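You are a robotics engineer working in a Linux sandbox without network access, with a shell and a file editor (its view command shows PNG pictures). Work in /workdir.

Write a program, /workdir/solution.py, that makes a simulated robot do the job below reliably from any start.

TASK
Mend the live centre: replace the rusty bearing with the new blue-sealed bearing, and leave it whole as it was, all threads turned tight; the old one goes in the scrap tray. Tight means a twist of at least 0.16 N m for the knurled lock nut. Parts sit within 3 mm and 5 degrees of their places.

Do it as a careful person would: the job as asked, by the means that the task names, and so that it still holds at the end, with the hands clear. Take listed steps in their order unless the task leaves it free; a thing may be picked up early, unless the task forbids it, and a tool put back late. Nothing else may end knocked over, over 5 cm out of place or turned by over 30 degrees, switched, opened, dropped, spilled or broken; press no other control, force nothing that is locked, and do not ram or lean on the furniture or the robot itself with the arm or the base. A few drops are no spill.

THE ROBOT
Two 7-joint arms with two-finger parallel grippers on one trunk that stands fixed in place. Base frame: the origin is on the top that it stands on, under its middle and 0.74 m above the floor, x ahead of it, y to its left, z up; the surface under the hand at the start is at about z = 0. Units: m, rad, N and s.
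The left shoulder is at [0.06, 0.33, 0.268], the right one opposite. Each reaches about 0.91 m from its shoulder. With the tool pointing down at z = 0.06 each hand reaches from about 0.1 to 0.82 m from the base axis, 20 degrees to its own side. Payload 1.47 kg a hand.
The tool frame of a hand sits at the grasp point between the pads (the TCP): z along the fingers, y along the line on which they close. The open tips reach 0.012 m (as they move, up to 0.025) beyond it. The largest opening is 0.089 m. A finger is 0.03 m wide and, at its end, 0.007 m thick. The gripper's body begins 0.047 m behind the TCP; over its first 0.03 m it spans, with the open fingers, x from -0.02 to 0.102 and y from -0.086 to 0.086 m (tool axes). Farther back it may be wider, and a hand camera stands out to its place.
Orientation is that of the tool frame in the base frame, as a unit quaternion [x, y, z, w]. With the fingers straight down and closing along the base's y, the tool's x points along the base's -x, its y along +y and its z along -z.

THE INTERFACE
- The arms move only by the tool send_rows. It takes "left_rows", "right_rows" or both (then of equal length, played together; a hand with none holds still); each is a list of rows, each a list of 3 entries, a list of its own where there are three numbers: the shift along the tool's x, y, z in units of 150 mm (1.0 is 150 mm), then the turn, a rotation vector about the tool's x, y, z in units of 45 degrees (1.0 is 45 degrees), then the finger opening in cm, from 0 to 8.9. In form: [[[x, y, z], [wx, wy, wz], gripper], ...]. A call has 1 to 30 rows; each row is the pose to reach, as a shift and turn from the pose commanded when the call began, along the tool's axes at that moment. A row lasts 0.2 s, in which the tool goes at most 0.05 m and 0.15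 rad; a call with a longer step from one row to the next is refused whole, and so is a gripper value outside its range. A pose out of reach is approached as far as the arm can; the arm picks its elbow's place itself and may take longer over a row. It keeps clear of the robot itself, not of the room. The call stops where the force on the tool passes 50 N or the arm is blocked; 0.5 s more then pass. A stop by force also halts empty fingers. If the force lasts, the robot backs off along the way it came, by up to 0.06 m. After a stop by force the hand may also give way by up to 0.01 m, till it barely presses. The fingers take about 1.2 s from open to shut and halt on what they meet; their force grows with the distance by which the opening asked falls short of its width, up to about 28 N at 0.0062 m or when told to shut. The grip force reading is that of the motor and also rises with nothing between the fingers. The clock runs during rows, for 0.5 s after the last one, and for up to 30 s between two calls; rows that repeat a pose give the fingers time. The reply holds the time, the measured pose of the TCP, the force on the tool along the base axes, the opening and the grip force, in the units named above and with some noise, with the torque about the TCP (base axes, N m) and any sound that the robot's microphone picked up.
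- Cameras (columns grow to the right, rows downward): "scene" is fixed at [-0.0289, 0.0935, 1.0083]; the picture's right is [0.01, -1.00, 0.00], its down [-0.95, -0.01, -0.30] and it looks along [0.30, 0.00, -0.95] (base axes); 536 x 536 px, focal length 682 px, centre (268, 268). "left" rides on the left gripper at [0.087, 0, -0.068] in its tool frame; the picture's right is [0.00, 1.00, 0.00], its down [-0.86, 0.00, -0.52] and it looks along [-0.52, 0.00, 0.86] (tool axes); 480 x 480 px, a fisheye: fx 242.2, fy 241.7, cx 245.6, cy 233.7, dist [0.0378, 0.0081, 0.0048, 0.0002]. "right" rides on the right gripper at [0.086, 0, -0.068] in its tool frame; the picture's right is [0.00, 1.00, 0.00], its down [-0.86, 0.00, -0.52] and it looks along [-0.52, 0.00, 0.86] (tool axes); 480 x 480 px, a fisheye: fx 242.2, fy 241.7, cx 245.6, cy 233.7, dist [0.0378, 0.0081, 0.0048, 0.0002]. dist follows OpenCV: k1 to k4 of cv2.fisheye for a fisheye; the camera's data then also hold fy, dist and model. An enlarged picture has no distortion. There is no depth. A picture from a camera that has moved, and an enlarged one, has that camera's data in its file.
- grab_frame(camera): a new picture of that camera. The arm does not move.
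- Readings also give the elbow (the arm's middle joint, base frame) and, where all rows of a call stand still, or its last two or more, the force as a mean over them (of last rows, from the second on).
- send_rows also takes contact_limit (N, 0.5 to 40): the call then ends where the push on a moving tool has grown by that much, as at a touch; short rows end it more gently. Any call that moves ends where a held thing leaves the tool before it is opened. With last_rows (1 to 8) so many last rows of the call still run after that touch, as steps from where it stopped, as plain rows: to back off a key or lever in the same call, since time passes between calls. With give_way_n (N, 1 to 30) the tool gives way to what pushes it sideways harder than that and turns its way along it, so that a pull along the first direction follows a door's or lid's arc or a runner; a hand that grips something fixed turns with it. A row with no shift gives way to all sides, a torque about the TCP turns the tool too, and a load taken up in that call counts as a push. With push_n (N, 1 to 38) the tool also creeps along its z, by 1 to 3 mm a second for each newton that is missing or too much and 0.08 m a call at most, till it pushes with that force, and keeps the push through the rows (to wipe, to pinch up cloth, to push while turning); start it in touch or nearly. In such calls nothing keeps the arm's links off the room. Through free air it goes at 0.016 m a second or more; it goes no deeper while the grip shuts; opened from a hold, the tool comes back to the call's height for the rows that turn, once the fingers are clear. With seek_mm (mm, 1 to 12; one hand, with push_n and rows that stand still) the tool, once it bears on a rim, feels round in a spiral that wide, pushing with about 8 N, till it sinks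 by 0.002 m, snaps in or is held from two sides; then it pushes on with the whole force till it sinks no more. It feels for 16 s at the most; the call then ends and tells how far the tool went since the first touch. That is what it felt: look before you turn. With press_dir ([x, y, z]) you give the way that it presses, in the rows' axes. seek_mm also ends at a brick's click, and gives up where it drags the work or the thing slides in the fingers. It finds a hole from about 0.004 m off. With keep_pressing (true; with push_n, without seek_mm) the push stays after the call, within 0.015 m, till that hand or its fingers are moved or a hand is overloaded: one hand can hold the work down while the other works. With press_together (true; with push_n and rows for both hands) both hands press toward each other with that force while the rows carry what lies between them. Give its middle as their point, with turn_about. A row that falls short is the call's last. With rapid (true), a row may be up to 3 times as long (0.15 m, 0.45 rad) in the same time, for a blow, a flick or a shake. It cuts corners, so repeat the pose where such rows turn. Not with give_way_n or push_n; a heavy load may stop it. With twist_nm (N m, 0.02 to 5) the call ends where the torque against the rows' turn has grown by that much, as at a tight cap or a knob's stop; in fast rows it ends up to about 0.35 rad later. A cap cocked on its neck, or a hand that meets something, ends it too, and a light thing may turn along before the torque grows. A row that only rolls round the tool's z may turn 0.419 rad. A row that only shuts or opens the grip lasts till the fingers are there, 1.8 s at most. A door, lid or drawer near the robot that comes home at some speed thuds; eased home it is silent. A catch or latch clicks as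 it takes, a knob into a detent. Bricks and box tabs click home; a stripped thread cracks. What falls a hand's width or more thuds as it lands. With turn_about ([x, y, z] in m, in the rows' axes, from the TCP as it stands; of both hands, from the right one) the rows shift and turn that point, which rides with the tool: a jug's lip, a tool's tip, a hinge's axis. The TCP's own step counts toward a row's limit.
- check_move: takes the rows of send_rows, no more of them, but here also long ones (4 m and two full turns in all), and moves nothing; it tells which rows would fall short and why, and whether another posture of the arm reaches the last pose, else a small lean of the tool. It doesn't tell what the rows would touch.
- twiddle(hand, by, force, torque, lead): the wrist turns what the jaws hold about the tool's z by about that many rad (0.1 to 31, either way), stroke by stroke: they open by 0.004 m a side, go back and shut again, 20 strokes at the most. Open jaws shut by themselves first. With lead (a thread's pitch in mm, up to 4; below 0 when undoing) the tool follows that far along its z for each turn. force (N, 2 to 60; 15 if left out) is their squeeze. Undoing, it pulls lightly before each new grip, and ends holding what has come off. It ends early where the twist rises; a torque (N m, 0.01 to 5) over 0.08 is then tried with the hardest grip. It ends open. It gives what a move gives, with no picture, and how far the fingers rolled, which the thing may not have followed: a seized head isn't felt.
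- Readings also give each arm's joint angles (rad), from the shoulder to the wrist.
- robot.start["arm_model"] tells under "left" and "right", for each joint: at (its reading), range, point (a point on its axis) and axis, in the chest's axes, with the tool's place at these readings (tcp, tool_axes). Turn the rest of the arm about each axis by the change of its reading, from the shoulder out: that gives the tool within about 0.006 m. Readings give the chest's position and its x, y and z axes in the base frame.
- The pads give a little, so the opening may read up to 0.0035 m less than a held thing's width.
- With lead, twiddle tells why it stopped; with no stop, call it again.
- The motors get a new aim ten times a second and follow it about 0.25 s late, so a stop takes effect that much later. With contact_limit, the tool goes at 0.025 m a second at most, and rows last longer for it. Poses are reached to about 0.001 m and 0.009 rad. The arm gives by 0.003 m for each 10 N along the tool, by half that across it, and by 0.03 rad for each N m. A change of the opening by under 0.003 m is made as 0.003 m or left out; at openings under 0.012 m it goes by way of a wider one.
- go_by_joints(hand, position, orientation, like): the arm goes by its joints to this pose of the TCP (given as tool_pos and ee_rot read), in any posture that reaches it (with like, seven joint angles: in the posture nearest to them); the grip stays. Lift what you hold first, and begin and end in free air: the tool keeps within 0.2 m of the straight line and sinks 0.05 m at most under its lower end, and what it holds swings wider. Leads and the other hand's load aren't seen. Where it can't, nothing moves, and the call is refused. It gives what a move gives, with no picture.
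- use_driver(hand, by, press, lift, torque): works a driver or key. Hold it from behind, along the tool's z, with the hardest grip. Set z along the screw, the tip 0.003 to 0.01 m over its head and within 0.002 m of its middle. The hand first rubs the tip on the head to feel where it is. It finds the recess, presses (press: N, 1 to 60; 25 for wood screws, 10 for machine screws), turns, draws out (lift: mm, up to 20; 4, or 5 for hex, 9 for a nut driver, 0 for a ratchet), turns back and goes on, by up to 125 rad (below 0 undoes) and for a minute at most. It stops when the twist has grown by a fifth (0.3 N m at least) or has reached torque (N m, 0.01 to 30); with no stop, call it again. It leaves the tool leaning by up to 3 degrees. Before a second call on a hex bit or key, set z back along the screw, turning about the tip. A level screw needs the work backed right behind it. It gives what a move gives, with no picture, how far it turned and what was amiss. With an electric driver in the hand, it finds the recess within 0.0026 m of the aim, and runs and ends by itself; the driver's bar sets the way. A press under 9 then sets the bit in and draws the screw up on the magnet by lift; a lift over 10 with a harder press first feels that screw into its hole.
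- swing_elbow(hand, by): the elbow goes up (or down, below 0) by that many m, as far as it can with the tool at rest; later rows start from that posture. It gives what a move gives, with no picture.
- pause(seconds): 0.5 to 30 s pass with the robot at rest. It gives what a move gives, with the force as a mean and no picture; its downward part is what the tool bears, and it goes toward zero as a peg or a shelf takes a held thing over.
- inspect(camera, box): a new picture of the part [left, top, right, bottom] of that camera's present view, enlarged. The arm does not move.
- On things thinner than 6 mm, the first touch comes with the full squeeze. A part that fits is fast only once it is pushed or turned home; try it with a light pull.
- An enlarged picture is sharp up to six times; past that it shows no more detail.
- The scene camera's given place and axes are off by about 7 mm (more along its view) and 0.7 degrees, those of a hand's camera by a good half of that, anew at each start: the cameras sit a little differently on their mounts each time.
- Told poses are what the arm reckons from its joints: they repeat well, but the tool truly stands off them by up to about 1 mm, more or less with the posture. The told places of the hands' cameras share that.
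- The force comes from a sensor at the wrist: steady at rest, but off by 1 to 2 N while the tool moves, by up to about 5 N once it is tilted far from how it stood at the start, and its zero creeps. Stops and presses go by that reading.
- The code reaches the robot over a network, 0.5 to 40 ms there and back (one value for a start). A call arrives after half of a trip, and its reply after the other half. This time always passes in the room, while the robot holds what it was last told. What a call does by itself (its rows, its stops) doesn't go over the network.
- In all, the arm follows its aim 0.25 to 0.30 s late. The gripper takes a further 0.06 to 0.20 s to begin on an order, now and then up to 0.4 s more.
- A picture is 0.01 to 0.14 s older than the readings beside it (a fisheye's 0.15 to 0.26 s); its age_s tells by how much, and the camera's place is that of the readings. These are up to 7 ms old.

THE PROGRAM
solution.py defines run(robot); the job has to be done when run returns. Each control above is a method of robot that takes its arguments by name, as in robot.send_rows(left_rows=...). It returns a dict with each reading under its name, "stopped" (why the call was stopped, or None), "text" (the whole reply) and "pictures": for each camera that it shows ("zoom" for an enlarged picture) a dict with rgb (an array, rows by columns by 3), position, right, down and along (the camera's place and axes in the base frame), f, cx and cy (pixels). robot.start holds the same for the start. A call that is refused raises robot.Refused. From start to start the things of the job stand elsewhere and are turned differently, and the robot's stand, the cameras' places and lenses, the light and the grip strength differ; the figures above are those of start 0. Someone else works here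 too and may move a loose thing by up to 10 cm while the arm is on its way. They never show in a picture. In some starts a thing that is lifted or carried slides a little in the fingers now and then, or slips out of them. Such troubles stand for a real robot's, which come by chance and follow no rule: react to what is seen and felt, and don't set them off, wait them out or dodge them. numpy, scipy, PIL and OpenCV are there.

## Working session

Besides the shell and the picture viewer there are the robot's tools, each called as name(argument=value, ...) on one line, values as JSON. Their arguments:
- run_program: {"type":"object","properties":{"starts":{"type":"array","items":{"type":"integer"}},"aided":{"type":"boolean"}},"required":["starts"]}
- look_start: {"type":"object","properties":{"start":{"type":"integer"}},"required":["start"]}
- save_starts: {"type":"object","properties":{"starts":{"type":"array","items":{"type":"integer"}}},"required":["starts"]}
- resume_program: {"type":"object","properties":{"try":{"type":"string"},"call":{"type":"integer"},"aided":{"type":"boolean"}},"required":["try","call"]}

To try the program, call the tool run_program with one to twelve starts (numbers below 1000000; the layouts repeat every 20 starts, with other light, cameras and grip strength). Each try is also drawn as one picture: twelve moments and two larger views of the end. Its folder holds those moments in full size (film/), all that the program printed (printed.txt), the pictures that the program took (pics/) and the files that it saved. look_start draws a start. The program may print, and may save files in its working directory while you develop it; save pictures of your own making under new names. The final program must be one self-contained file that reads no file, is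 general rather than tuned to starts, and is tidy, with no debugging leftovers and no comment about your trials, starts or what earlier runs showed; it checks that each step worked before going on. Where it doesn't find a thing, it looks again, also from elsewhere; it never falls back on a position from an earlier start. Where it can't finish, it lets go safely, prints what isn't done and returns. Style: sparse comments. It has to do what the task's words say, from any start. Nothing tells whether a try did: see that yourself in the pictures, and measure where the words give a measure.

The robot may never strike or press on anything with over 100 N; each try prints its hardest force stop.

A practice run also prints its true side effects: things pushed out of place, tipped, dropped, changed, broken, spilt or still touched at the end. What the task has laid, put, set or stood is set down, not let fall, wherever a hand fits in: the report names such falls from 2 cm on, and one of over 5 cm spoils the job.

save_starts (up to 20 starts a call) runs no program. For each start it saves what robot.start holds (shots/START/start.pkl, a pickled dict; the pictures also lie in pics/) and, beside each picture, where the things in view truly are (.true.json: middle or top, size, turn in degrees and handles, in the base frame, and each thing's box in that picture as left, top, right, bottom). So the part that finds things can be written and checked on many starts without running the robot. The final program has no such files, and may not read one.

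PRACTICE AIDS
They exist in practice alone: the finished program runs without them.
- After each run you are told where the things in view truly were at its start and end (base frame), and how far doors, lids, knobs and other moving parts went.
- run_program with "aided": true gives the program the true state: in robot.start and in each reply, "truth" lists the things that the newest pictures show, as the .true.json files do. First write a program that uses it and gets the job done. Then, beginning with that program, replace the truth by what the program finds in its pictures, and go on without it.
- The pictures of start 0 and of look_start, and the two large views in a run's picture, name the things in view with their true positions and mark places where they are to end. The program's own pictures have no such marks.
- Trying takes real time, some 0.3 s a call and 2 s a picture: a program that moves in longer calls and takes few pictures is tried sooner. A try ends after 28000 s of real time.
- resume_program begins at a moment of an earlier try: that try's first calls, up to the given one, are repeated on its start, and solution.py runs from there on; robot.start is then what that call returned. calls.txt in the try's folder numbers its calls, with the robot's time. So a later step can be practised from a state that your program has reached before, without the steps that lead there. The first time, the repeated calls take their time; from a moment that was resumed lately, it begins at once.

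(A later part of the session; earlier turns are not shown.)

```bash
cd /workdir; cat dev/p4.py
```

```text
# ---------------------------------------------------------------- the job

HOVER = 0.112
STROKE = 2.5
QUARTER = np.pi / 2
TIGHT = 0.16
PITCHES = [0, -0.2, 0.2, -0.4, 0.4, -0.55, 0.55, -0.7, 0.7, -0.85, 0.85]
HEADINGS = np.arange(6) * np.pi / 3
FLAT = np.array([1.0, 1.0, 0.0])


def pick_poses(part, pitches):
    """Tool poses that take a part across its axis with the ends of the pads, and how far each is from upright."""
    axis = part.frame[:, 2]
    tilt = np.arccos(min(axis[2], 1))
    if tilt < 0.1:
        yaws, foot = YAWS, part.base + (part.hold - TIP) * UP
    else:
        yaws, foot = rz(np.arctan2(axis[1], axis[0]) + [0, np.pi]), part.solid()[0] - 0.65 * part.rest(tilt) * UP
    rots = (yaws[:, None] @ DOWN @ ry(np.array(pitches, float))).reshape(-1, 3, 3)
    slope = rots[:, 2, :1]
    pad = TIP * rots[:, :, 2] - 0.016 * slope * rots[:, :, 0]
    square = -rots[:, :, 2] @ axis
    skew = np.arccos(np.minimum(abs(square) if part.reversible else square, 1))
    return foot + UP * (0.015 * abs(slope) - 0.016 * slope ** 2) - pad, rots, tilt + skew + abs(slope[:, 0]) / 2


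def put_poses(grip, bases, frames):
    rots = frames @ grip[1].T
    return bases - rots @ grip[0], rots


class Job:
    def __init__(self, robot):
        self.link = Link(robot)
        self.arms = [Arm(self.link, name) for name in ('left', 'right')]
        self.things = make_things()
        self.plate, self.tray, self.spindle, self.cone, self.nut, self.red, self.spacer, self.rusty, self.blue = self.things
        self.stack = [self.spindle, self.rusty, self.spacer, self.red, self.nut, self.cone]
        self.arm = self.room = self.pilot = None
        self.zooms = []
        self.centred = False

    def steps(self):
        yield 'find the live centre', self.survey
        for part in (self.cone, self.nut, self.red, self.spacer):
            yield f'take off the {part.name}', lambda part=part: self.persist(self.take_off, part)
        yield 'put the rusty bearing in the scrap tray', lambda: self.persist(self.scrap, self.rusty)
        for part in (self.blue, self.spacer, self.red, self.nut, self.cone):
            yield f'fit the {part.name}', lambda part=part: self.persist(self.fit_on, part)

    # Finding things

    def others(self, thing):
        return [other for other in (self.things if isinstance(thing, Part) else (self.plate, self.tray))
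                if other.base is not None and other is not thing]

    def spot(self, thing, views, middle, reach):
        finds = [find for view in views for find in search([view], thing, self.others(thing), middle, reach, 0.0025)]
        score, base, frame = max(finds, key=lambda find: find[0], default=(0, None, None))
        if score > 0.48:
            thing.base, thing.frame = base, frame
        return score > 0.48

    def glance(self):
        scene = View(self.link('grab_frame', camera='scene')['pictures']['scene'])
        return [scene, *[arm.look() for arm in self.arms]]

    def survey(self):
        pictures = self.link.readings['pictures']
        views = [View(pictures['scene']), *[View(pictures[arm.name], arm.pose()) for arm in self.arms]]
        for roll in (0.9, 0.9, 0.9, None):
            if self.spot(self.plate, views, [0.25, 0], 0.8):
                break
            if roll is None:
                raise Trouble('the live centre is not to be seen')
            for arm in self.arms:
                arm.line(arm.pos + 0.03 * UP, rz(-roll * arm.sign * np.sign(arm.read('joint angles')[6])) @ arm.rot)
            views = self.glance()
        self.room = Room(self.plate.base, self.arms)
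        self.take_in(views)
        self.choose_arm()
        self.calibrate()

    def take_in(self, views):
        for view in views:
            self.room.add_view(view)
        self.set_axis(self.plate.base)
        for thing in (self.tray, self.blue):
            self.spot(thing, views, self.plate.base, 0.5)
        for thing in (self.plate, self.tray, self.blue):
            if thing.base is not None:
                self.room.account_for(thing.solid())
        self.room.raise_walls(self.plate, self.arms)

    def choose_arm(self):
        """Takes the arm that reaches everything most easily and moves the other one out of its way."""
        places = [thing.base for thing in (self.plate, self.tray, self.blue) if thing.base is not None]

        def effort(arm):
            ranges = np.linalg.norm((places - arm.shoulder)[:, :2], axis=1)
            awkward = (ranges - 0.42) ** 2 + 5 * np.maximum(abs(ranges - 0.45) - 0.21, 0)
            return arm.effort(arm.posture(*pick_poses(self.rusty, [0])[:2])).min() + awkward.sum()

        self.arm, idle = sorted(self.arms, key=effort)
        self.pilot = Pilot(self.arm, idle, self.room, self.things)
        pilot = Pilot(idle, self.arm, self.room, self.things)
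        headings = rz(np.linspace(-1.75, 1.75, 15))
        spots = np.repeat(idle.shoulder * FLAT + headings @ [0.33, 0, 0.48], len(YAWS), 0)
        rots = np.tile(YAWS @ DOWN, (len(headings), 1, 1))
        joints = idle.posture(spots, rots)
        middles, radii = idle.spheres(joints, idle.opening)
        gap = np.min([distance(middles, rod(self.arm.shoulder + 0.2 * UP, place + 0.45 * UP, 0.0)) for place in places], 0)
        nearness = (np.maximum(0.45 + radii - gap, 0) ** 2).sum(-1)
        pilot.hover(spots, rots, 0.0, idle.opening, 5 * nearness)

    def tour(self, middle, headings, radius, height):
        """Yields views of a place from those of the headings that the hand can get to."""
        places = middle * FLAT + rz(headings) @ [radius, 0, height]
        rots = rz(headings + np.pi) @ DOWN
        joints = self.arm.posture(places, rots)
        cost = self.pilot.strain(joints, self.arm.opening)
        order = [k for k in np.argsort(joints[:, 6]) if cost[k] < np.clip(np.sort(cost)[1] + 0.1, 2, 10)]
        gaps = abs(joints[order, 6] - self.arm.read('joint angles')[6])
        for k in order[::-1] if order and gaps[-1] < gaps[0] else order:
            if self.pilot.travel(places[k], rots[k]):
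                view = self.arm.look()
                self.room.add_view(view)
                yield view

    def calibrate(self):
        """Finds the spindle's axis, and with it how the hand's camera sits on its mount."""
        arm, plate = self.arm, self.plate
        views = []
        for view in self.tour(plate.base, np.linspace(-1.75, 1.75, 5), 0.15, 0.34):
            views.append(view)
            self.zooms.append(arm.zoom(view, plate.base + 0.04 * UP, 0.1))
        if not self.spot(plate, views, plate.base, 0.1):
            raise Trouble('the live centre is not to be seen from above')
        self.take_in(views)
        for view in self.tour(plate.base, np.arange(5) * np.pi * 0.4, 0.0, 0.17):
            self.zooms.append(arm.zoom(view, plate.base + 0.04 * UP, 0.095))
        share = self.fit_mount(0.02, (0.012, 0.008, 0.005, 0.003, 0.0015, 0.0015))
        if share < 0.4:
            raise Trouble('the live centre does not look as it should')
        for view in views:
            view.remount(arm.mount)
        self.take_in(views)
        return share

    def fit_mount(self, doubt, reaches):
        arm, plate = self.arm, self.plate

        def model(x):
            base = np.array([x[6], x[7], 0.0])
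            for zoom in self.zooms:
                zoom.remount(x[:6])
            return [edge for zoom in self.zooms for edge in plate.edges(zoom, base, rz(x[8]) @ plate.frame)
                    + self.cone.edges(zoom, base + self.cone.seat * UP, np.eye(3))]

        spread = np.array([0.004] * 3 + [0.008] * 3 + [doubt, doubt, 0.2])
        x, share = fit(model, [*arm.mount, *plate.base[:2], 0], spread, reaches)
        arm.mount, plate.frame = x[:6], rz(x[8]) @ plate.frame
        self.set_axis(np.array([x[6], x[7], 0.0]))
        return share

    def set_axis(self, base):
        self.plate.base = base
        for part in self.stack:
            part.base, part.frame = base + part.seat * UP, np.eye(3)

    def confirm(self, thing):
        """Looks whether a thing still stands upright in its place, and measures that in an enlarged picture."""
        view = self.arm.look()
        if not self.spot(thing, [view], thing.base, 0.025):
            return False
        zoom = self.arm.zoom(view, thing.solid()[0], thing.size + 0.02)
        x, share = fit(lambda x: thing.edges(zoom, thing.base + [x[0], x[1], 0], rz(x[2]) @ thing.frame), np.zeros(3),
                       np.array([0.01, 0.01, 0.2 if isinstance(thing, Box) else 1e-4]), (0.006, 0.003, 0.0015, 0.001))
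        thing.base, thing.frame = thing.base + [x[0], x[1], 0], rz(x[2]) @ thing.frame
        return share > 0.35

    def hunt(self, thing):
        """Looks all round for a thing that may have moved or fallen, and closely at whatever may be it."""
        last, thing.base = self.plate.base if thing.base is None else thing.base, None
        others = self.others(thing)
        for middle in (last, *self.plate.base + ring(0.3, count=6)):
            views = list(self.tour(middle, HEADINGS, 0.1, 0.3))
            for _, base, frame in search(views, thing, others, middle, 0.5, 0.004, 2, True) if views else ():
                if self.examine(thing, base + thing.height / 2 * frame[:, 2]):
                    return
        raise Trouble(f'the {thing.name} is not to be found')

    def examine(self, thing, middle):
        zooms = []
        for headings, radius, height in ((HEADINGS, 0.08, 0.22), (HEADINGS + 0.5, 0.2, 0.33)):
            if len(zooms) < 3:
                zooms += [self.arm.zoom(view, middle, thing.size + 0.05)
                          for view in self.tour(middle, headings, radius, height)]
        finds = search(zooms, thing, self.others(thing), middle, 0.02, 0.0015, 4, True) if len(zooms) > 1 else []
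        if not finds or finds[0][0] < 0.6:
            return False
        _, thing.base, thing.frame = finds[0]
        return True

    # Handling parts

    def lower(self, pos, guarded=0.035, limit=5, step=0.003):
        """Goes forward to a place, the last part of the way by feel. Returns how far short of it the hand stopped."""
        arm = self.arm
        way = arm.rot[:, 2]
        if (pos - arm.pos) @ way < guarded or arm.line(pos - guarded * way):
            arm.line(pos, step=step, contact_limit=limit)
        return (pos - arm.pose()[0]) @ way

    def rise(self, height):
        if height > self.arm.pos[2] + 0.002:
            self.arm.line(self.arm.pos - self.arm.rot[:, 2] * (height - self.arm.pos[2]), step=0.015)

    def take(self, part, pos):
        arm = self.arm
        if self.lower(pos, max(part.height, 2 * part.radius * (1 - part.frame[2, 2])) + 0.012) > 0.003:
            raise Mishap(f'the fingers met something on the way to the {part.name}')
        arm.still(opening=0.0)
        if not arm.grips(part):
            raise Mishap(f'the {part.name} is not between the fingers')
        (base,), (frame,) = part.facing(part.base[None], part.frame[None], arm.pos + arm.rot @ [0.3, 0, -1])
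        arm.held, self.centred = part, False
        arm.grip = arm.rot.T @ (base - arm.pos) * [1, 0, 1], arm.rot.T @ frame

    def centre(self, part):
        """Grips a standing part again after a quarter turn, which leaves it in the middle of the hand."""
        arm = self.arm
        first = arm.pose()[0]
        arm.opening = 2 * part.radius + 0.012
        arm.follow([(arm.pos, arm.rot, arm.opening), *self.roll(QUARTER)])
        arm.still(opening=0.0)
        second, rot = arm.pose()
        arm.grip, self.centred = (np.array([(first - second) @ rot[:, 0], 0, arm.grip[0][2]]), arm.rot.T), True

    def release(self):
        arm, part = self.arm, self.arm.held
        pos, rot = arm.pose()
        part.base, part.frame = pos + rot @ arm.grip[0], np.eye(3)
        arm.held = None
        arm.still(opening=2 * part.radius + 0.014)
        self.rise(max(HOVER, part.base[2] + part.height) + part.hold)

    def pull_off(self, part):
        arm = self.arm
        arm.still(1, 2 * part.radius + 0.016)
        places, rots, _ = pick_poses(part, [0])
        lift = max(HOVER - part.base[2], 0.02)
        best = self.pilot.hover(places, rots, max(lift, part.height - part.hold + 0.035), arm.opening, spare=self.stack)
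        self.take(part, places[best])
        self.stack.remove(part)
        if not arm.line(places[best] + lift * UP, step=0.005):
            self.release()
            raise Mishap(f'the {part.name} does not come off')

    def hover_to_pick(self, part):
        """Returns where the hand has to go forward to, and whether it has room for a quarter turn there."""
        places, rots, skew = pick_poses(part, PITCHES)
        turning = self.pilot.turning_cost(places, rots, QUARTER, 2 * part.radius + 0.012, [part]) + 100 * skew
        extra = np.where(turning < 1, turning, 4 + 3 * skew)
        best = self.pilot.hover(places, rots, HOVER, self.arm.opening, extra, [part])
        return places[best], turning[best] < 1

    def pick_up(self, part):
        self.arm.still(1, 2 * part.radius + 0.024)
        if part.base is None:
            self.hunt(part)
        elif part.frame[2, 2] > 0.99:
            self.hover_to_pick(part)
            if not self.confirm(part):
                self.hunt(part)
        place, roomy = self.hover_to_pick(part)
        self.take(part, place)
        if roomy:
            self.centre(part)
        self.rise(self.arm.pos[2] + HOVER)

    def fetch(self, part):
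        if self.arm.held:
            return
        if part not in self.stack:
            self.pick_up(part)
        elif part is self.nut:
            self.unscrew()
        else:
            self.pull_off(part)

    def set_down(self, pos):
        short = self.lower(pos + 0.005 * self.arm.rot[:, 2], 0.03, 4)
        if not 0.0005 < short < 0.018:
            raise Mishap(f'the {self.arm.held.name} was not felt to land')
        self.release()

    def free_spots(self, part):
        """The best places on the bench for putting a part by, and their costs."""
        spots = self.plate.base + np.concatenate([ring(radius, count=24) for radius in np.arange(0.1, 0.32, 0.03)])
        room = np.min([thing.gap(spots) - 0.03 * (thing is self.cone) for thing in self.others(part)], 0)
        room = np.minimum(room, self.room.gap(spots + 0.01 * UP)) - part.radius - 0.03 * (part is self.cone)
        reach = np.linalg.norm((spots - self.arm.shoulder)[:, :2], axis=1)
        cost = (np.maximum(5 - 100 * room, 0) ** 2 + 10 * np.linalg.norm(spots - self.plate.base, axis=1)
                + 40 * np.maximum(abs(reach - 0.45) - 0.15, 0))
        keep = np.argsort(cost)[:40]
        return spots[keep], cost[keep]

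    def park(self, part):
        """Stands a part on the bench. One that is held very askew is set on its rim and left to settle."""
        arm = self.arm
        spots, extra = self.free_spots(part)
        spots, flat = np.repeat(spots, len(YAWS), 0), np.tile(YAWS @ DOWN, (len(spots), 1, 1))
        opening = 2 * part.radius + 0.024
        turning = self.pilot.turning_cost(spots + part.hold * UP, flat, QUARTER, opening, ())
        extra = extra + np.minimum(turning.reshape(len(extra), -1).min(1), 20)
        axis = arm.grip[1][:, 2]
        skew = np.arctan2(axis[0], -axis[2])
        lean = np.clip(skew - np.clip(skew, -0.45, 0.87), *np.array([-1, 1]) * (0.7 if part.reversible else 0.2))
        rots = flat @ ry(skew - lean)
        places = spots + part.rest(lean) * UP - rots @ (arm.grip[0] + part.height / 2 * axis)
        places[:, 2] = np.maximum(places[:, 2], TIP * np.cos(skew - lean) + 0.015 * abs(np.sin(skew - lean)))
        best = self.pilot.hover(places, rots, HOVER, opening, np.repeat(extra, len(YAWS)))
        self.set_down(places[best])
        part.base = spots[best]

    def take_off(self, part):
        self.fetch(part)
        self.park(part)

    def hover_over_tray(self, part):
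        arm, tray = self.arm, self.tray
        leans = np.repeat([0, -0.15, 0.15, -0.3, 0.3, -0.45, 0.45], len(YAWS))
        frames = turn(leans[:, None] * unit(np.cross(UP, tray.base - arm.shoulder))) @ np.tile(YAWS, (7, 1, 1))
        floor = UP * (tray.floor + part.radius * np.sin(abs(leans)))[:, None]
        places, rots = put_poses(arm.grip, tray.base + floor, frames)
        extra = 4 * abs(leans) + 2 * (rots[:, :, 1] @ tray.frame[:, 1]) ** 2
        return places[self.pilot.hover(places, rots, HOVER, 2 * part.radius + 0.014, extra, [tray])]

    def is_scrapped(self, part):
        return (not self.arm.held and self.tray.base is not None and self.tray.covers(part.base)
                and part.solid()[0][2] < self.tray.floor + part.height)

    def scrap(self, part):
        tray = self.tray
        if self.is_scrapped(part):
            return
        self.fetch(part)
        if self.arm.grip[1][2, 2] > -0.9:
            self.park(part)
            self.pick_up(part)
        if tray.base is None:
            self.hunt(tray)
        self.hover_over_tray(part)
        if not self.confirm(tray):
            self.hunt(tray)
        self.set_down(self.hover_over_tray(part))
        part.base[2] = tray.floor
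        if not self.confirm(tray):
            self.hunt(tray)
        if not self.is_scrapped(part):
            raise Mishap(f'the {part.name} is not in the tray')

    def fit_on(self, part):
        self.fetch(part)
        if not self.centred:
            self.park(part)
            self.pick_up(part)
        self.centred = False
        if self.arm.grip[1][2, 2] > -0.998:
            raise Mishap(f'the {part.name} could not be taken from straight above')
        if part is self.nut:
            self.screw_on()
        else:
            self.slide_on(part)
        self.release()
        if not self.feel_for(part) or abs(part.base[2] - part.seat) > 0.0025:
            raise Mishap(f'the {part.name} does not lie on its seat')

    def slide_on(self, part):
        """Lowers a part over the spindle. Where it catches on a shoulder, tries a little to each side."""
        arm = self.arm
        places, rots = put_poses(arm.grip, self.plate.base + (part.seat - 0.003) * UP, YAWS)
        seat = places[self.pilot.hover(places, rots, HOVER - part.seat + 0.003, 2 * part.radius + 0.014, spare=self.stack)]
        for attempt, shift in enumerate((0.0, *ring(0.0008, count=5), *ring(0.0016, count=7))):
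            if attempt:
                arm.line((seat + shift) * FLAT + (arm.pos[2] + 0.001) * UP)
            short = self.lower(seat + shift, 1, 8, 0.002)
            if short < 0.005 or short < 0.009 and self.lower(seat, 1, 10, 0.002) < 0.009:
                return
        raise Mishap(f'the {part.name} does not go down to its seat')

    def feel_for(self, part):
        """Feels for a part with the fingertips astride the spindle. Returns whether it is there, and notes how high."""
        arm = self.arm
        below = self.plate.base + (part.seat + part.shoulder + TIP - 0.006) * UP
        lift = SPINDLE_TOP + 0.03 - part.seat
        self.rise(below[2] + lift)
        arm.still(1, 0.024)
        self.stack = [other for other in self.stack if other is not part]
        part.base, part.frame = self.plate.base + SPINDLE_TOP * UP, np.eye(3)
        self.pilot.hover(np.tile(below, (len(YAWS), 1)), YAWS @ DOWN, lift, arm.opening, spare=[*self.stack, part])
        short = self.lower(below, 1)
        self.rise(below[2] + lift)
        part.base[2] = part.seat + short - 0.006
        if short > 0.003:
            self.stack.append(part)
        return short > 0.003

    # The nut

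    def roll(self, angle, step=0.418, lead=0.0):
        """Poses that turn the hand about the upright, anticlockwise from above, rising by the lead at each turn."""
        arm = self.arm
        angles = np.linspace(0, angle, int(abs(angle) / step) + 2)[1:]
        return [(arm.pos + lead * a / (2 * np.pi) * UP, rz(a) @ arm.rot, arm.opening) for a in angles]

    def hover_for_nut(self, angle):
        """Goes over the spindle, turned so that the wrist is free for a stroke."""
        arm, nut = self.arm, self.nut
        rots = YAWS @ DOWN
        places = self.plate.base + nut.seat * UP - rots @ (arm.grip[0] if arm.held else nut.hold * UP)
        turning = self.pilot.turning_cost(places, rots, angle, 0.045, self.stack)
        self.pilot.hover(places, rots, HOVER - nut.seat, 0.045, turning, self.stack)

    def regrip(self, rot, height):
        """Opens the hand, turns it back and shuts it on the nut again. Returns the force and twist while it was open."""
        arm = self.arm
        arm.opening = 2 * self.nut.radius + 0.012
        back = self.roll(Rotation.from_matrix(rot @ arm.rot.T).as_rotvec()[2])
        pos = self.plate.base + (height + self.nut.hold) * UP
        arm.follow([(arm.pos, arm.rot, arm.opening), *back, (pos, rot, arm.opening)])
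        zero = arm.read('wrist_force')[2], arm.read('ft_torque')[2]
        arm.still(1, 0.0)
        return zero

    def unscrew(self):
        arm, nut = self.arm, self.nut
        arm.still(1, 2 * nut.radius + 0.014)
        self.hover_for_nut(STROKE)
        start, weight = arm.rot, arm.read('wrist_force')[2]
        self.take(nut, nut.base + nut.hold * UP)
        height, centres = nut.base[2], []
        for stroke in range(26):
            before = arm.pose()[0]
            poses = self.roll(STROKE, 0.418 if stroke else 0.12, PITCH)
            arm.follow([*poses, *[(poses[-1][0] + 0.003 * UP, *poses[-1][1:])] * 3])
            height = min(height + PITCH * STROKE / (2 * np.pi), SPINDLE_TOP)
            if weight - arm.read('wrist_force')[2] < 3 and arm.line(arm.pos + 0.012 * UP, step=0.002, contact_limit=6):
                self.stack.remove(nut)
                arm.grip = nut.hold * UP, arm.rot.T
                self.fit_mount(1e-6, (0.003, 0.0015, 0.0015))
                self.rise(HOVER + nut.hold)
                return
            # A nut that sits off the hand's axis leads the hand round the spindle's.
            after, rot = arm.pose()
            chord = start[:, 0] - rot[:, 0]
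            offset = (after - before) @ chord / (chord @ chord)
            centres.append((before + after + offset * (start[:, 0] + rot[:, 0])) / 2)
            self.set_axis(np.mean(centres[len(centres) // 2:], 0) * FLAT)
            weight, _ = self.regrip(start, height)
        self.release()
        raise Mishap('the lock nut does not come off')

    def screw_on(self):
        arm, nut = self.arm, self.nut
        self.hover_for_nut(-STROKE)
        start, height = arm.rot, SPINDLE_TOP
        self.lower(arm.pos + (SPINDLE_TOP - 0.004 - HOVER) * UP, 1, 4, 0.002)
        for stroke in range(26):
            free = arm.follow(self.roll(-STROKE, 0.418 if stroke else 0.1, PITCH), twist_nm=0.12)
            height = max(height - free * PITCH * STROKE / (2 * np.pi), nut.seat)
            _, zero = self.regrip(start, height)
            if not free:
                if self.tighten(zero):
                    return
                self.regrip(start, height)
        self.release()
        raise Mishap('the lock nut does not come tight')

    def tighten(self, zero):
        """Turns on in small steps and reads the twist at rest. Returns whether the nut has borne enough of it."""
        most = 0.0
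        for _ in range(35):
            self.arm.follow(self.roll(-0.04) * 3)
            most = max(most, self.arm.read('ft_torque')[2] - zero)
            if most > 2 * TIGHT:
                break
        print(f'The lock nut has taken {most:.2f} N m.')
        return most > 1.4 * TIGHT

    # Seeing it through

    def persist(self, step, part):
        for attempt in range(7):
            try:
                if attempt:
                    self.recover(part)
                return step(part)
            except Mishap as mishap:
                print(f'Trying again: {mishap}.')
        raise Trouble(f'the {part.name} could not be handled')

    def recover(self, part):
        """Backs off and, unless the hand still holds the part, finds out where it has got to."""
        arm, last = self.arm, part.base
        if arm.held:
            self.rise(HOVER + part.hold)
            return
        if not arm.opening:
            arm.still(1, 2 * part.radius + 0.016)
        if not self.feel_for(part):
            part.base = last
            self.hunt(part)

    def withdraw(self):
        """Puts down what the hand may still hold and takes the hand clear."""
        arm = self.arm
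        with suppress(Mishap):
            if arm.held:
                self.rise(HOVER + arm.held.hold)
                self.park(arm.held)
        with suppress(Mishap):
            if arm.held:
                arm.line(arm.pos * FLAT, step=0.003, contact_limit=4)
                self.release()
        self.rise(0.22)


def run(robot):
    job = Job(robot)
    steps = list(job.steps())
    try:
        while steps:
            steps[0][1]()
            steps.pop(0)
        print('The live centre is mended.')
    except (Trouble, Mishap, robot.Refused) as trouble:
        print(f'Giving up: {trouble}. Not done: {"; ".join(name for name, _ in steps)}.')
    if job.arm:
        job.withdraw()
```

```bash
cd /workdir; cat dev/dbg.py; echo ------; cat dev/x0.py; echo -----; cat dev/x3.py; echo ----; cat dev/build.sh dev/seed.sh; echo ----; cat dev/t12.py; ls runs/017_start8 | head -80
```

```text
# ======== DEBUG TAIL
import functools, pickle, traceback
np.set_printoptions(precision=4, suppress=True, linewidth=200)
TRUE = {}
JOB = []
VERBOSE = 1
SAVE = 0
_T0 = time.time()
def _key(name):
    if 'valve' in name: return name
    for k in ('cone', 'blue', 'rusty', 'spacer', 'nut', 'tray', 'leaflet'):
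        if k in name: return k
    return 'red' if 'bearing' in name else name
def _absorb(reply):
    for t in reply.get('truth', []) or []:
        if 'centre' in t: TRUE[_key(t['name'])] = dict(t, clock=JOB[0].link.readings['clock'] if JOB else 0)
_call = Link.__call__
def _logged(self, control, **a):
    if time.time() - _T0 > 2400: raise SystemExit('real time')
    try: r = _call(self, control, **a)
    except self.robot.Refused as e:
        self.calls_left += 1
        print('      REFUSED', control, e); raise
    _absorb(r)
    if SAVE and control in ('grab_frame', 'inspect'):
        pickle.dump(dict(pictures=r['pictures'], truth=r.get('truth'), pose=JOB[0].arm.pose(), mount=JOB[0].arm.mount, things=[(t.base, t.frame) for t in JOB[0].things],
                         stack=[JOB[0].things.index(t) for t in JOB[0].stack]), open('shot_%d.pkl' % (1500 - self.calls_left), 'wb'))
    n = 1500 - self.calls_left
    if control in ('send_rows', 'go_by_joints') and (VERBOSE or r['stopped']):
        h = a.get('hand') or ('left' if 'left_rows' in a else 'right')
        R = Rotation.from_quat(r[h + '_ee_rot']).as_matrix()
        print('      #%d %.1f %s%s p=%s yaw=%.0f tilt=%.1f F=%s Tz=%.3f w=%.4f %s %s' % (n, r['clock'], control[:4], len(a.get(h + '_rows', [])) or '', r[h + '_tool_pos'],
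              np.degrees(np.arctan2(R[1, 0], R[0, 0])), np.degrees(np.arccos(min(1, -R[2, 2]))), r[h + '_wrist_force'], r[h + '_ft_torque'][2], r[h + '_grip_width'],
              {k: v for k, v in a.items() if k in ('contact_limit', 'twist_nm', 'push_n', 'seek_mm')} or '', (r['stopped'] or '')[:60]))
    if control == 'check_move' and 'every row is in reach' not in r['text']: print('      CHECK', r['text'][:300])
    for line in r['text'].split('\n'):
        if any(w in line.lower() for w in ('sound', 'heard', 'thud', 'crack', 'click', 'microphone')): print('      SOUND', line)
    return r
Link.__call__ = _logged
def _cmp(thing):
    t = TRUE.get(_key(thing.name))
    if t is None or thing.base is None: return ''
    return 'est %s true %s tilt %s z %s @%.0f err %s' % (thing.base, t['centre'], t['tilt'], t['foot_top_z'], t['clock'], np.round((thing.solid()[0] - t['centre']) * 1000, 1))
def _wrap(cls, name, after=None):
    f = getattr(cls, name)
    @functools.wraps(f)
    def g(self, *a, **k):
        th = a[0] if a and isinstance(a[0], (Part, Box)) else None
        if after is None: print('>>', name, th.name if th else '', 't=%.0f' % JOB[0].link.readings['clock'], '#%d' % (1500 - JOB[0].link.calls_left))
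        r = f(self, *a, **k)
        if after: after(self, r, th, a)
        return r
    setattr(cls, name, g)
_init = Job.__init__
def _newinit(self, robot):
    _init(self, robot); JOB[:] = [self]; _absorb(robot.start)
Job.__init__ = _newinit
for _n in ('pull_off', 'pick_up', 'park', 'scrap', 'fit_on', 'unscrew', 'screw_on', 'recover', 'centre', 'hunt', 'take_off'): _wrap(Job, _n)
_wrap(Job, 'spot', lambda s, r, th, a: a[3] > 0.03 and print('   spot', th.name, r, _cmp(th)))
_wrap(Job, 'confirm', lambda s, r, th, a: print('   confirm', th.name, r, _cmp(th)))
_wrap(Job, 'examine', lambda s, r, th, a: print('   examine', th.name, r, a[1], _cmp(th), th.frame[:, 2] if r else ''))
_search = search
def search(views, thing, others, middle, reach, step, votes=1, fallen=False):
    t0 = time.time(); r = _search(views, thing, others, middle, reach, step, votes, fallen)
    if fallen:
        print('   search', thing.name, len(views), 'views', reach, '%.1fs' % (time.time() - t0), [('%.2f' % s, b + thing.height / 2 * f[:, 2], f[:, 2].round(2)) for s, b, f in r])
        pickle.dump(dict(views=[(v.picture, v.tool, v.bench) for v in views], mount=JOB[0].arm.mount, thing=JOB[0].things.index(thing), things=[(t.base, t.frame) for t in JOB[0].things],
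                         args=(middle, reach, step, votes, fallen), truth=TRUE.get(_key(thing.name))), open('search_%d.pkl' % (1500 - JOB[0].link.calls_left), 'wb'))
    elif reach < 0.03: print('   score', thing.name, ['%.2f' % s for s, b, f in r])
    return r
_fit = fit
def fit(*a):
    r = _fit(*a); print('   share %.2f' % r[1]); return r
def _cal(s, r, th, a):
    print('   calibrated', s.arm.name, r, s.arm.mount, _cmp(s.cone), 'walls', s.room.walls)
    s.room.gap(np.zeros((1, 3)))
    h = ((s.room.field < 0) * np.arange(1, s.room.free.shape[2] + 1)).max(2)
    cv2.imwrite('room.png', cv2.resize(cv2.applyColorMap((h[::-1, ::-1] * 9).astype(np.uint8), cv2.COLORMAP_JET), None, fx=4, fy=4, interpolation=0))
_wrap(Job, 'calibrate', _cal)
_wrap(Pilot, 'hover', lambda s, r, th, a: print('   hover', s.arm.name, s.arm.pos, 'strain %.2f' % s.cost(a[0][r], a[1][r], a[3], s.things), 'q', s.arm.read('joint angles')))

_wrap(Job, 'fit_mount', lambda s, r, th, a: print('   mount', r, s.arm.mount, s.plate.base))
_wrap(Job, 'feel_for', lambda s, r, th, a: print('   felt', th.name, r, '%.1f mm over its seat' % (1000 * (th.base[2] - th.seat))))
def save_state(j):
    a = j.arm
    d = dict(things=[(t.base, t.frame) for t in j.things], stack=[j.things.index(t) for t in j.stack], arm=a.name,
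             arms=[(b.mount, b.pos, b.rot, b.opening, b.held and j.things.index(b.held), b.grip) for b in j.arms],
             free=np.packbits(j.room.free), walls=j.room.walls, mid=j.room.cells[0, 0, 0] + 0.6, model=j.link.readings['arm_model'], left=j.link.calls_left, centred=j.centred,
             readings={k: v for k, v in j.link.readings.items() if k != 'pictures'})
    pickle.dump(d, open('state_%d.pkl' % (1500 - j.link.calls_left), 'wb'))
def load_state(robot, f):
    d = pickle.load(open(f, 'rb'))
    class Shim:
        start = dict(d['readings'], **robot.start)
        def __getattr__(s, k): return getattr(robot, k)
    j = Job(Shim()); j.link.calls_left = d['left']
    for t, (b, fr) in zip(j.things, d['things']): t.base, t.frame = b, fr
    j.stack = [j.things[k] for k in d['stack']]
    for b, (m, p, r, o, h, g) in zip(j.arms, d['arms']): b.mount, b.pos, b.rot, b.opening, b.held, b.grip = m, p, r, o, h and j.things[h], g
    j.arm, idle = sorted(j.arms, key=lambda b: b.name != d['arm'])
    j.room = Room(d['mid'], j.arms); j.room.free = np.unpackbits(d['free'])[:j.room.free.size].reshape(j.room.free.shape) > 0; j.room.walls = d['walls']
    j.pilot = Pilot(j.arm, idle, j.room, j.things); j.zooms = []; j.centred = d.get('centred', False)
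    return j
def peek(j, tag=''):
    j.arm.look(); a = j.arm
    if a.held:
        pos, rot = a.pose(); t = TRUE.get(_key(a.held.name))
        mid = pos + rot @ (a.grip[0] + a.grip[1][:, 2] * a.held.height / 2)
        print('   PEEK', tag, a.held.name, 'true-expected (tool axes, mm)', np.round(rot.T @ (t['centre'] - mid) * 1000, 1), 'tilt', t['tilt'], 'z', t['foot_top_z'], '@%.0f' % t['clock'])
_fetch = Job.fetch
def _newfetch(self, part):
    save_state(self); _fetch(self, part); save_state(self)
Job.fetch = _newfetch
_hover = Pilot.hover
def _newhover(self, *a, **k):
    r = _hover(self, *a, **k)
    if self.arm.held and 'truth' in self.arm.link.readings: peek(JOB[0])
    return r
Pilot.hover = _newhover
------
RUN,K,SEED,MODES='012_start8',164,1,[('spacer','lie'),('nut','lie'),('red','lean'),('blue','plate'),('cone','lie')]
-----
def upset(j, part, mode, rng):
    arm = j.arm
    centre = j.centre
    j.centre = lambda part: None
    if mode == 'lie':
        p0 = -0.7 if part is j.cone else -0.55
        arm.still(1, 2 * part.radius + 0.024)
        places, rots, _ = pick_poses(part, [p0])
        j.take(part, places[j.pilot.hover(places, rots, HOVER, arm.opening, spare=[part])])
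        j.rise(arm.pos[2] + HOVER)
        spots, extra = j.free_spots(part)
        spots, rots = np.repeat(spots, len(YAWS), 0), np.tile(YAWS @ DOWN @ ry(np.pi / 2 + p0), (len(spots), 1, 1))
        places = spots + part.radius * UP - rots @ (arm.grip[0] + part.height / 2 * arm.grip[1][:, 2])
        best = j.pilot.hover(places, rots, HOVER, arm.opening + 0.07, np.repeat(extra, len(YAWS)) + rng.uniform(0, 2, len(rots)))
        print('short', j.lower(places[best] + 0.004 * arm.rot[:, 2], 0.04, 4))
        j.release()
    else:
        j.pick_up(part)
        side = rng.choice([-1, 1])
        at = {'lean': j.plate.base + j.plate.frame @ [rng.uniform(-0.04, 0.04), side * (0.0415 + 0.005), 0.017],
              'plate': j.plate.base + j.plate.frame @ [side * 0.041, rng.uniform(-0.02, 0.02), 0.016],
              'tray': j.tray.base + j.tray.frame @ [side * 0.043, rng.uniform(-0.02, 0.02), 0.035]}[mode]
        places, rots = put_poses(arm.grip, at, YAWS)
        best = j.pilot.hover(places, rots, HOVER, 2 * part.radius + 0.014)
        j.lower(places[best])
        j.release()
    j.centre = centre
    arm.still(5); arm.look()
    print('UPSET', part.name, mode, TRUE[_key(part.name)])
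    part.base = arm.pos * FLAT + ring(0.1)[rng.integers(12)]

def run(robot):
    global VERBOSE
    VERBOSE = 0
    j = load_state(robot, '/workdir/runs/%s/state_%d.pkl' % (RUN, K))
    arm = j.arm
    rng = np.random.default_rng(SEED)
    for name, mode in MODES:
        part = getattr(j, name)
        try:
            upset(j, part, mode, rng)
            first = [1]
            def step(part):
                if first: first.pop(); raise Mishap('test')
                j.take_off(part)
            VERBOSE = 1
            j.persist(step, part)
            VERBOSE = 0
            arm.still(3); arm.look()
            print('RESULT', part.name, mode, part.base, TRUE[_key(part.name)])
        except (Mishap, Trouble) as e:
            print('FAIL', part.name, mode, e); j.withdraw()
            if part.base is None: part.base = np.array(TRUE[_key(part.name)]['centre']) * FLAT
----
#!/bin/bash
cd /workdir
cat dev/p1.py dev/p2.py dev/p3.py dev/p4.py > dev/clean.py
if [ "$1" = clean ]; then cp dev/clean.py solution.py; else cat dev/clean.py dev/dbg.py $@ > solution.py; fi
python3 -c "import solution" && wc -l solution.py
#!/bin/bash
cd /workdir; echo "$1" > dev/x0.py; dev/build.sh dev/x0.py ${2:-dev/x1.py}
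----
import pickle, glob, sys, time, re, numpy as np
exec(open('/workdir/dev/p1.py').read()+open('/workdir/dev/p2.py').read())
np.set_printoptions(precision=3, suppress=True, linewidth=200)
KEY={'cone head':'cone head','lock nut':'knurled lock nut','red bearing':'red-sealed bearing','spacer':'brass spacer','rusty bearing':'rusty bearing','blue bearing':'blue-sealed bearing'}
def tops(res, thing, n=3):
    score,bases,frames=res; out=[]
    score=score.copy(); mid=bases+thing.height/2*frames[:,:,2]
    for _ in range(n):
        if not len(score) or score.max()<=0.15: break
        k=score.argmax(); out.append((score[k],mid[k],frames[k][:,2])); score[np.linalg.norm(mid-mid[k],axis=1)<0.04]=0
    return out
for run in sys.argv[1:]:
    run='/workdir/runs/'+run
    shots=[pickle.load(open(f,'rb')) for f in sorted(glob.glob(run+'/shot_*.pkl'))]
    T={t['name']:t for s in shots for t in s['truth'] if 'centre' in t}
    wide=[s for s in shots if 'zoom' not in s['pictures'] and s['pose'][0][2]>0.24]
    views=[View(list(s['pictures'].values())[0],s['pose'],s['mount']) for s in wide]
    things=make_things()
    for t,(b,f) in zip(things,wide[0]['things']): t.base,t.frame=b,f
    for t in things[3:]:
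        if KEY[t.name] in T: t.base=np.array(T[KEY[t.name]]['centre'])-t.height/2*UP
    print('==',run,len(views))
    for i,t in enumerate(things):
        if i<3: continue
        t0=time.time()
        res=search(views,t,[o for o in things if o is not t],things[0].base,0.5,0.004,True)
        tr=T.get(KEY[t.name],{})
        print(t.name,tr.get('centre'),tr.get('tilt'),'n',len(res[0]),'%.1fs'%(time.time()-t0))
        for s,m,a in tops(res,t): print('     wide %.2f'%s,m,a, 'OK' if tr and np.linalg.norm(m-tr['centre'])<0.015 else '')
        zs=[pickle.load(open(f,'rb')) for f in sorted(glob.glob(run+'/close_%d_*.pkl'%i))]
        if len(zs)>1:
            zv=[View(d['zoom'],d['pose'],d['mount'],View(d['wide']).bench) for d in zs]
            t0=time.time()
            res=search(zv,t,[o for o in things if o is not t],zs[0]['truth']['centre'],0.025,0.0015,True)
            tilts=np.round(np.degrees(np.arccos(res[2][:,2,2])))
            for tl in np.unique(tilts):
                for s,m,a in tops([r[tilts==tl] for r in res],t,1): print('     close tilt %d %.2f'%(tl,s),m,a,'%.1fs'%(time.time()-t0))
calls.txt
film
film.png
pics
printed.txt
search_1011.pkl
search_1023.pkl
search_1048.pkl
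search_1054.pkl
search_1066.pkl
search_1078.pkl
search_1087.pkl
search_1091.pkl
search_1103.pkl
search_198.pkl
search_209.pkl
search_253.pkl
search_262.pkl
search_319.pkl
search_339.pkl
search_393.pkl
search_407.pkl
search_419.pkl
search_436.pkl
search_438.pkl
search_452.pkl
search_472.pkl
search_489.pkl
search_497.pkl
search_511.pkl
search_525.pkl
search_544.pkl
search_552.pkl
search_568.pkl
search_574.pkl
search_595.pkl
search_609.pkl
search_623.pkl
search_629.pkl
search_648.pkl
search_668.pkl
search_682.pkl
search_686.pkl
search_700.pkl
search_719.pkl
search_738.pkl
search_776.pkl
search_787.pkl
search_800.pkl
search_823.pkl
search_825.pkl
search_836.pkl
search_847.pkl
search_861.pkl
search_869.pkl
search_895.pkl
search_921.pkl
search_947.pkl
search_957.pkl
search_966.pkl
search_986.pkl
search_995.pkl
search_999.pkl
solution.py
state_1103.pkl
state_1111.pkl
state_209.pkl
state_216.pkl
state_262.pkl
state_274.pkl
state_339.pkl
state_346.pkl
```

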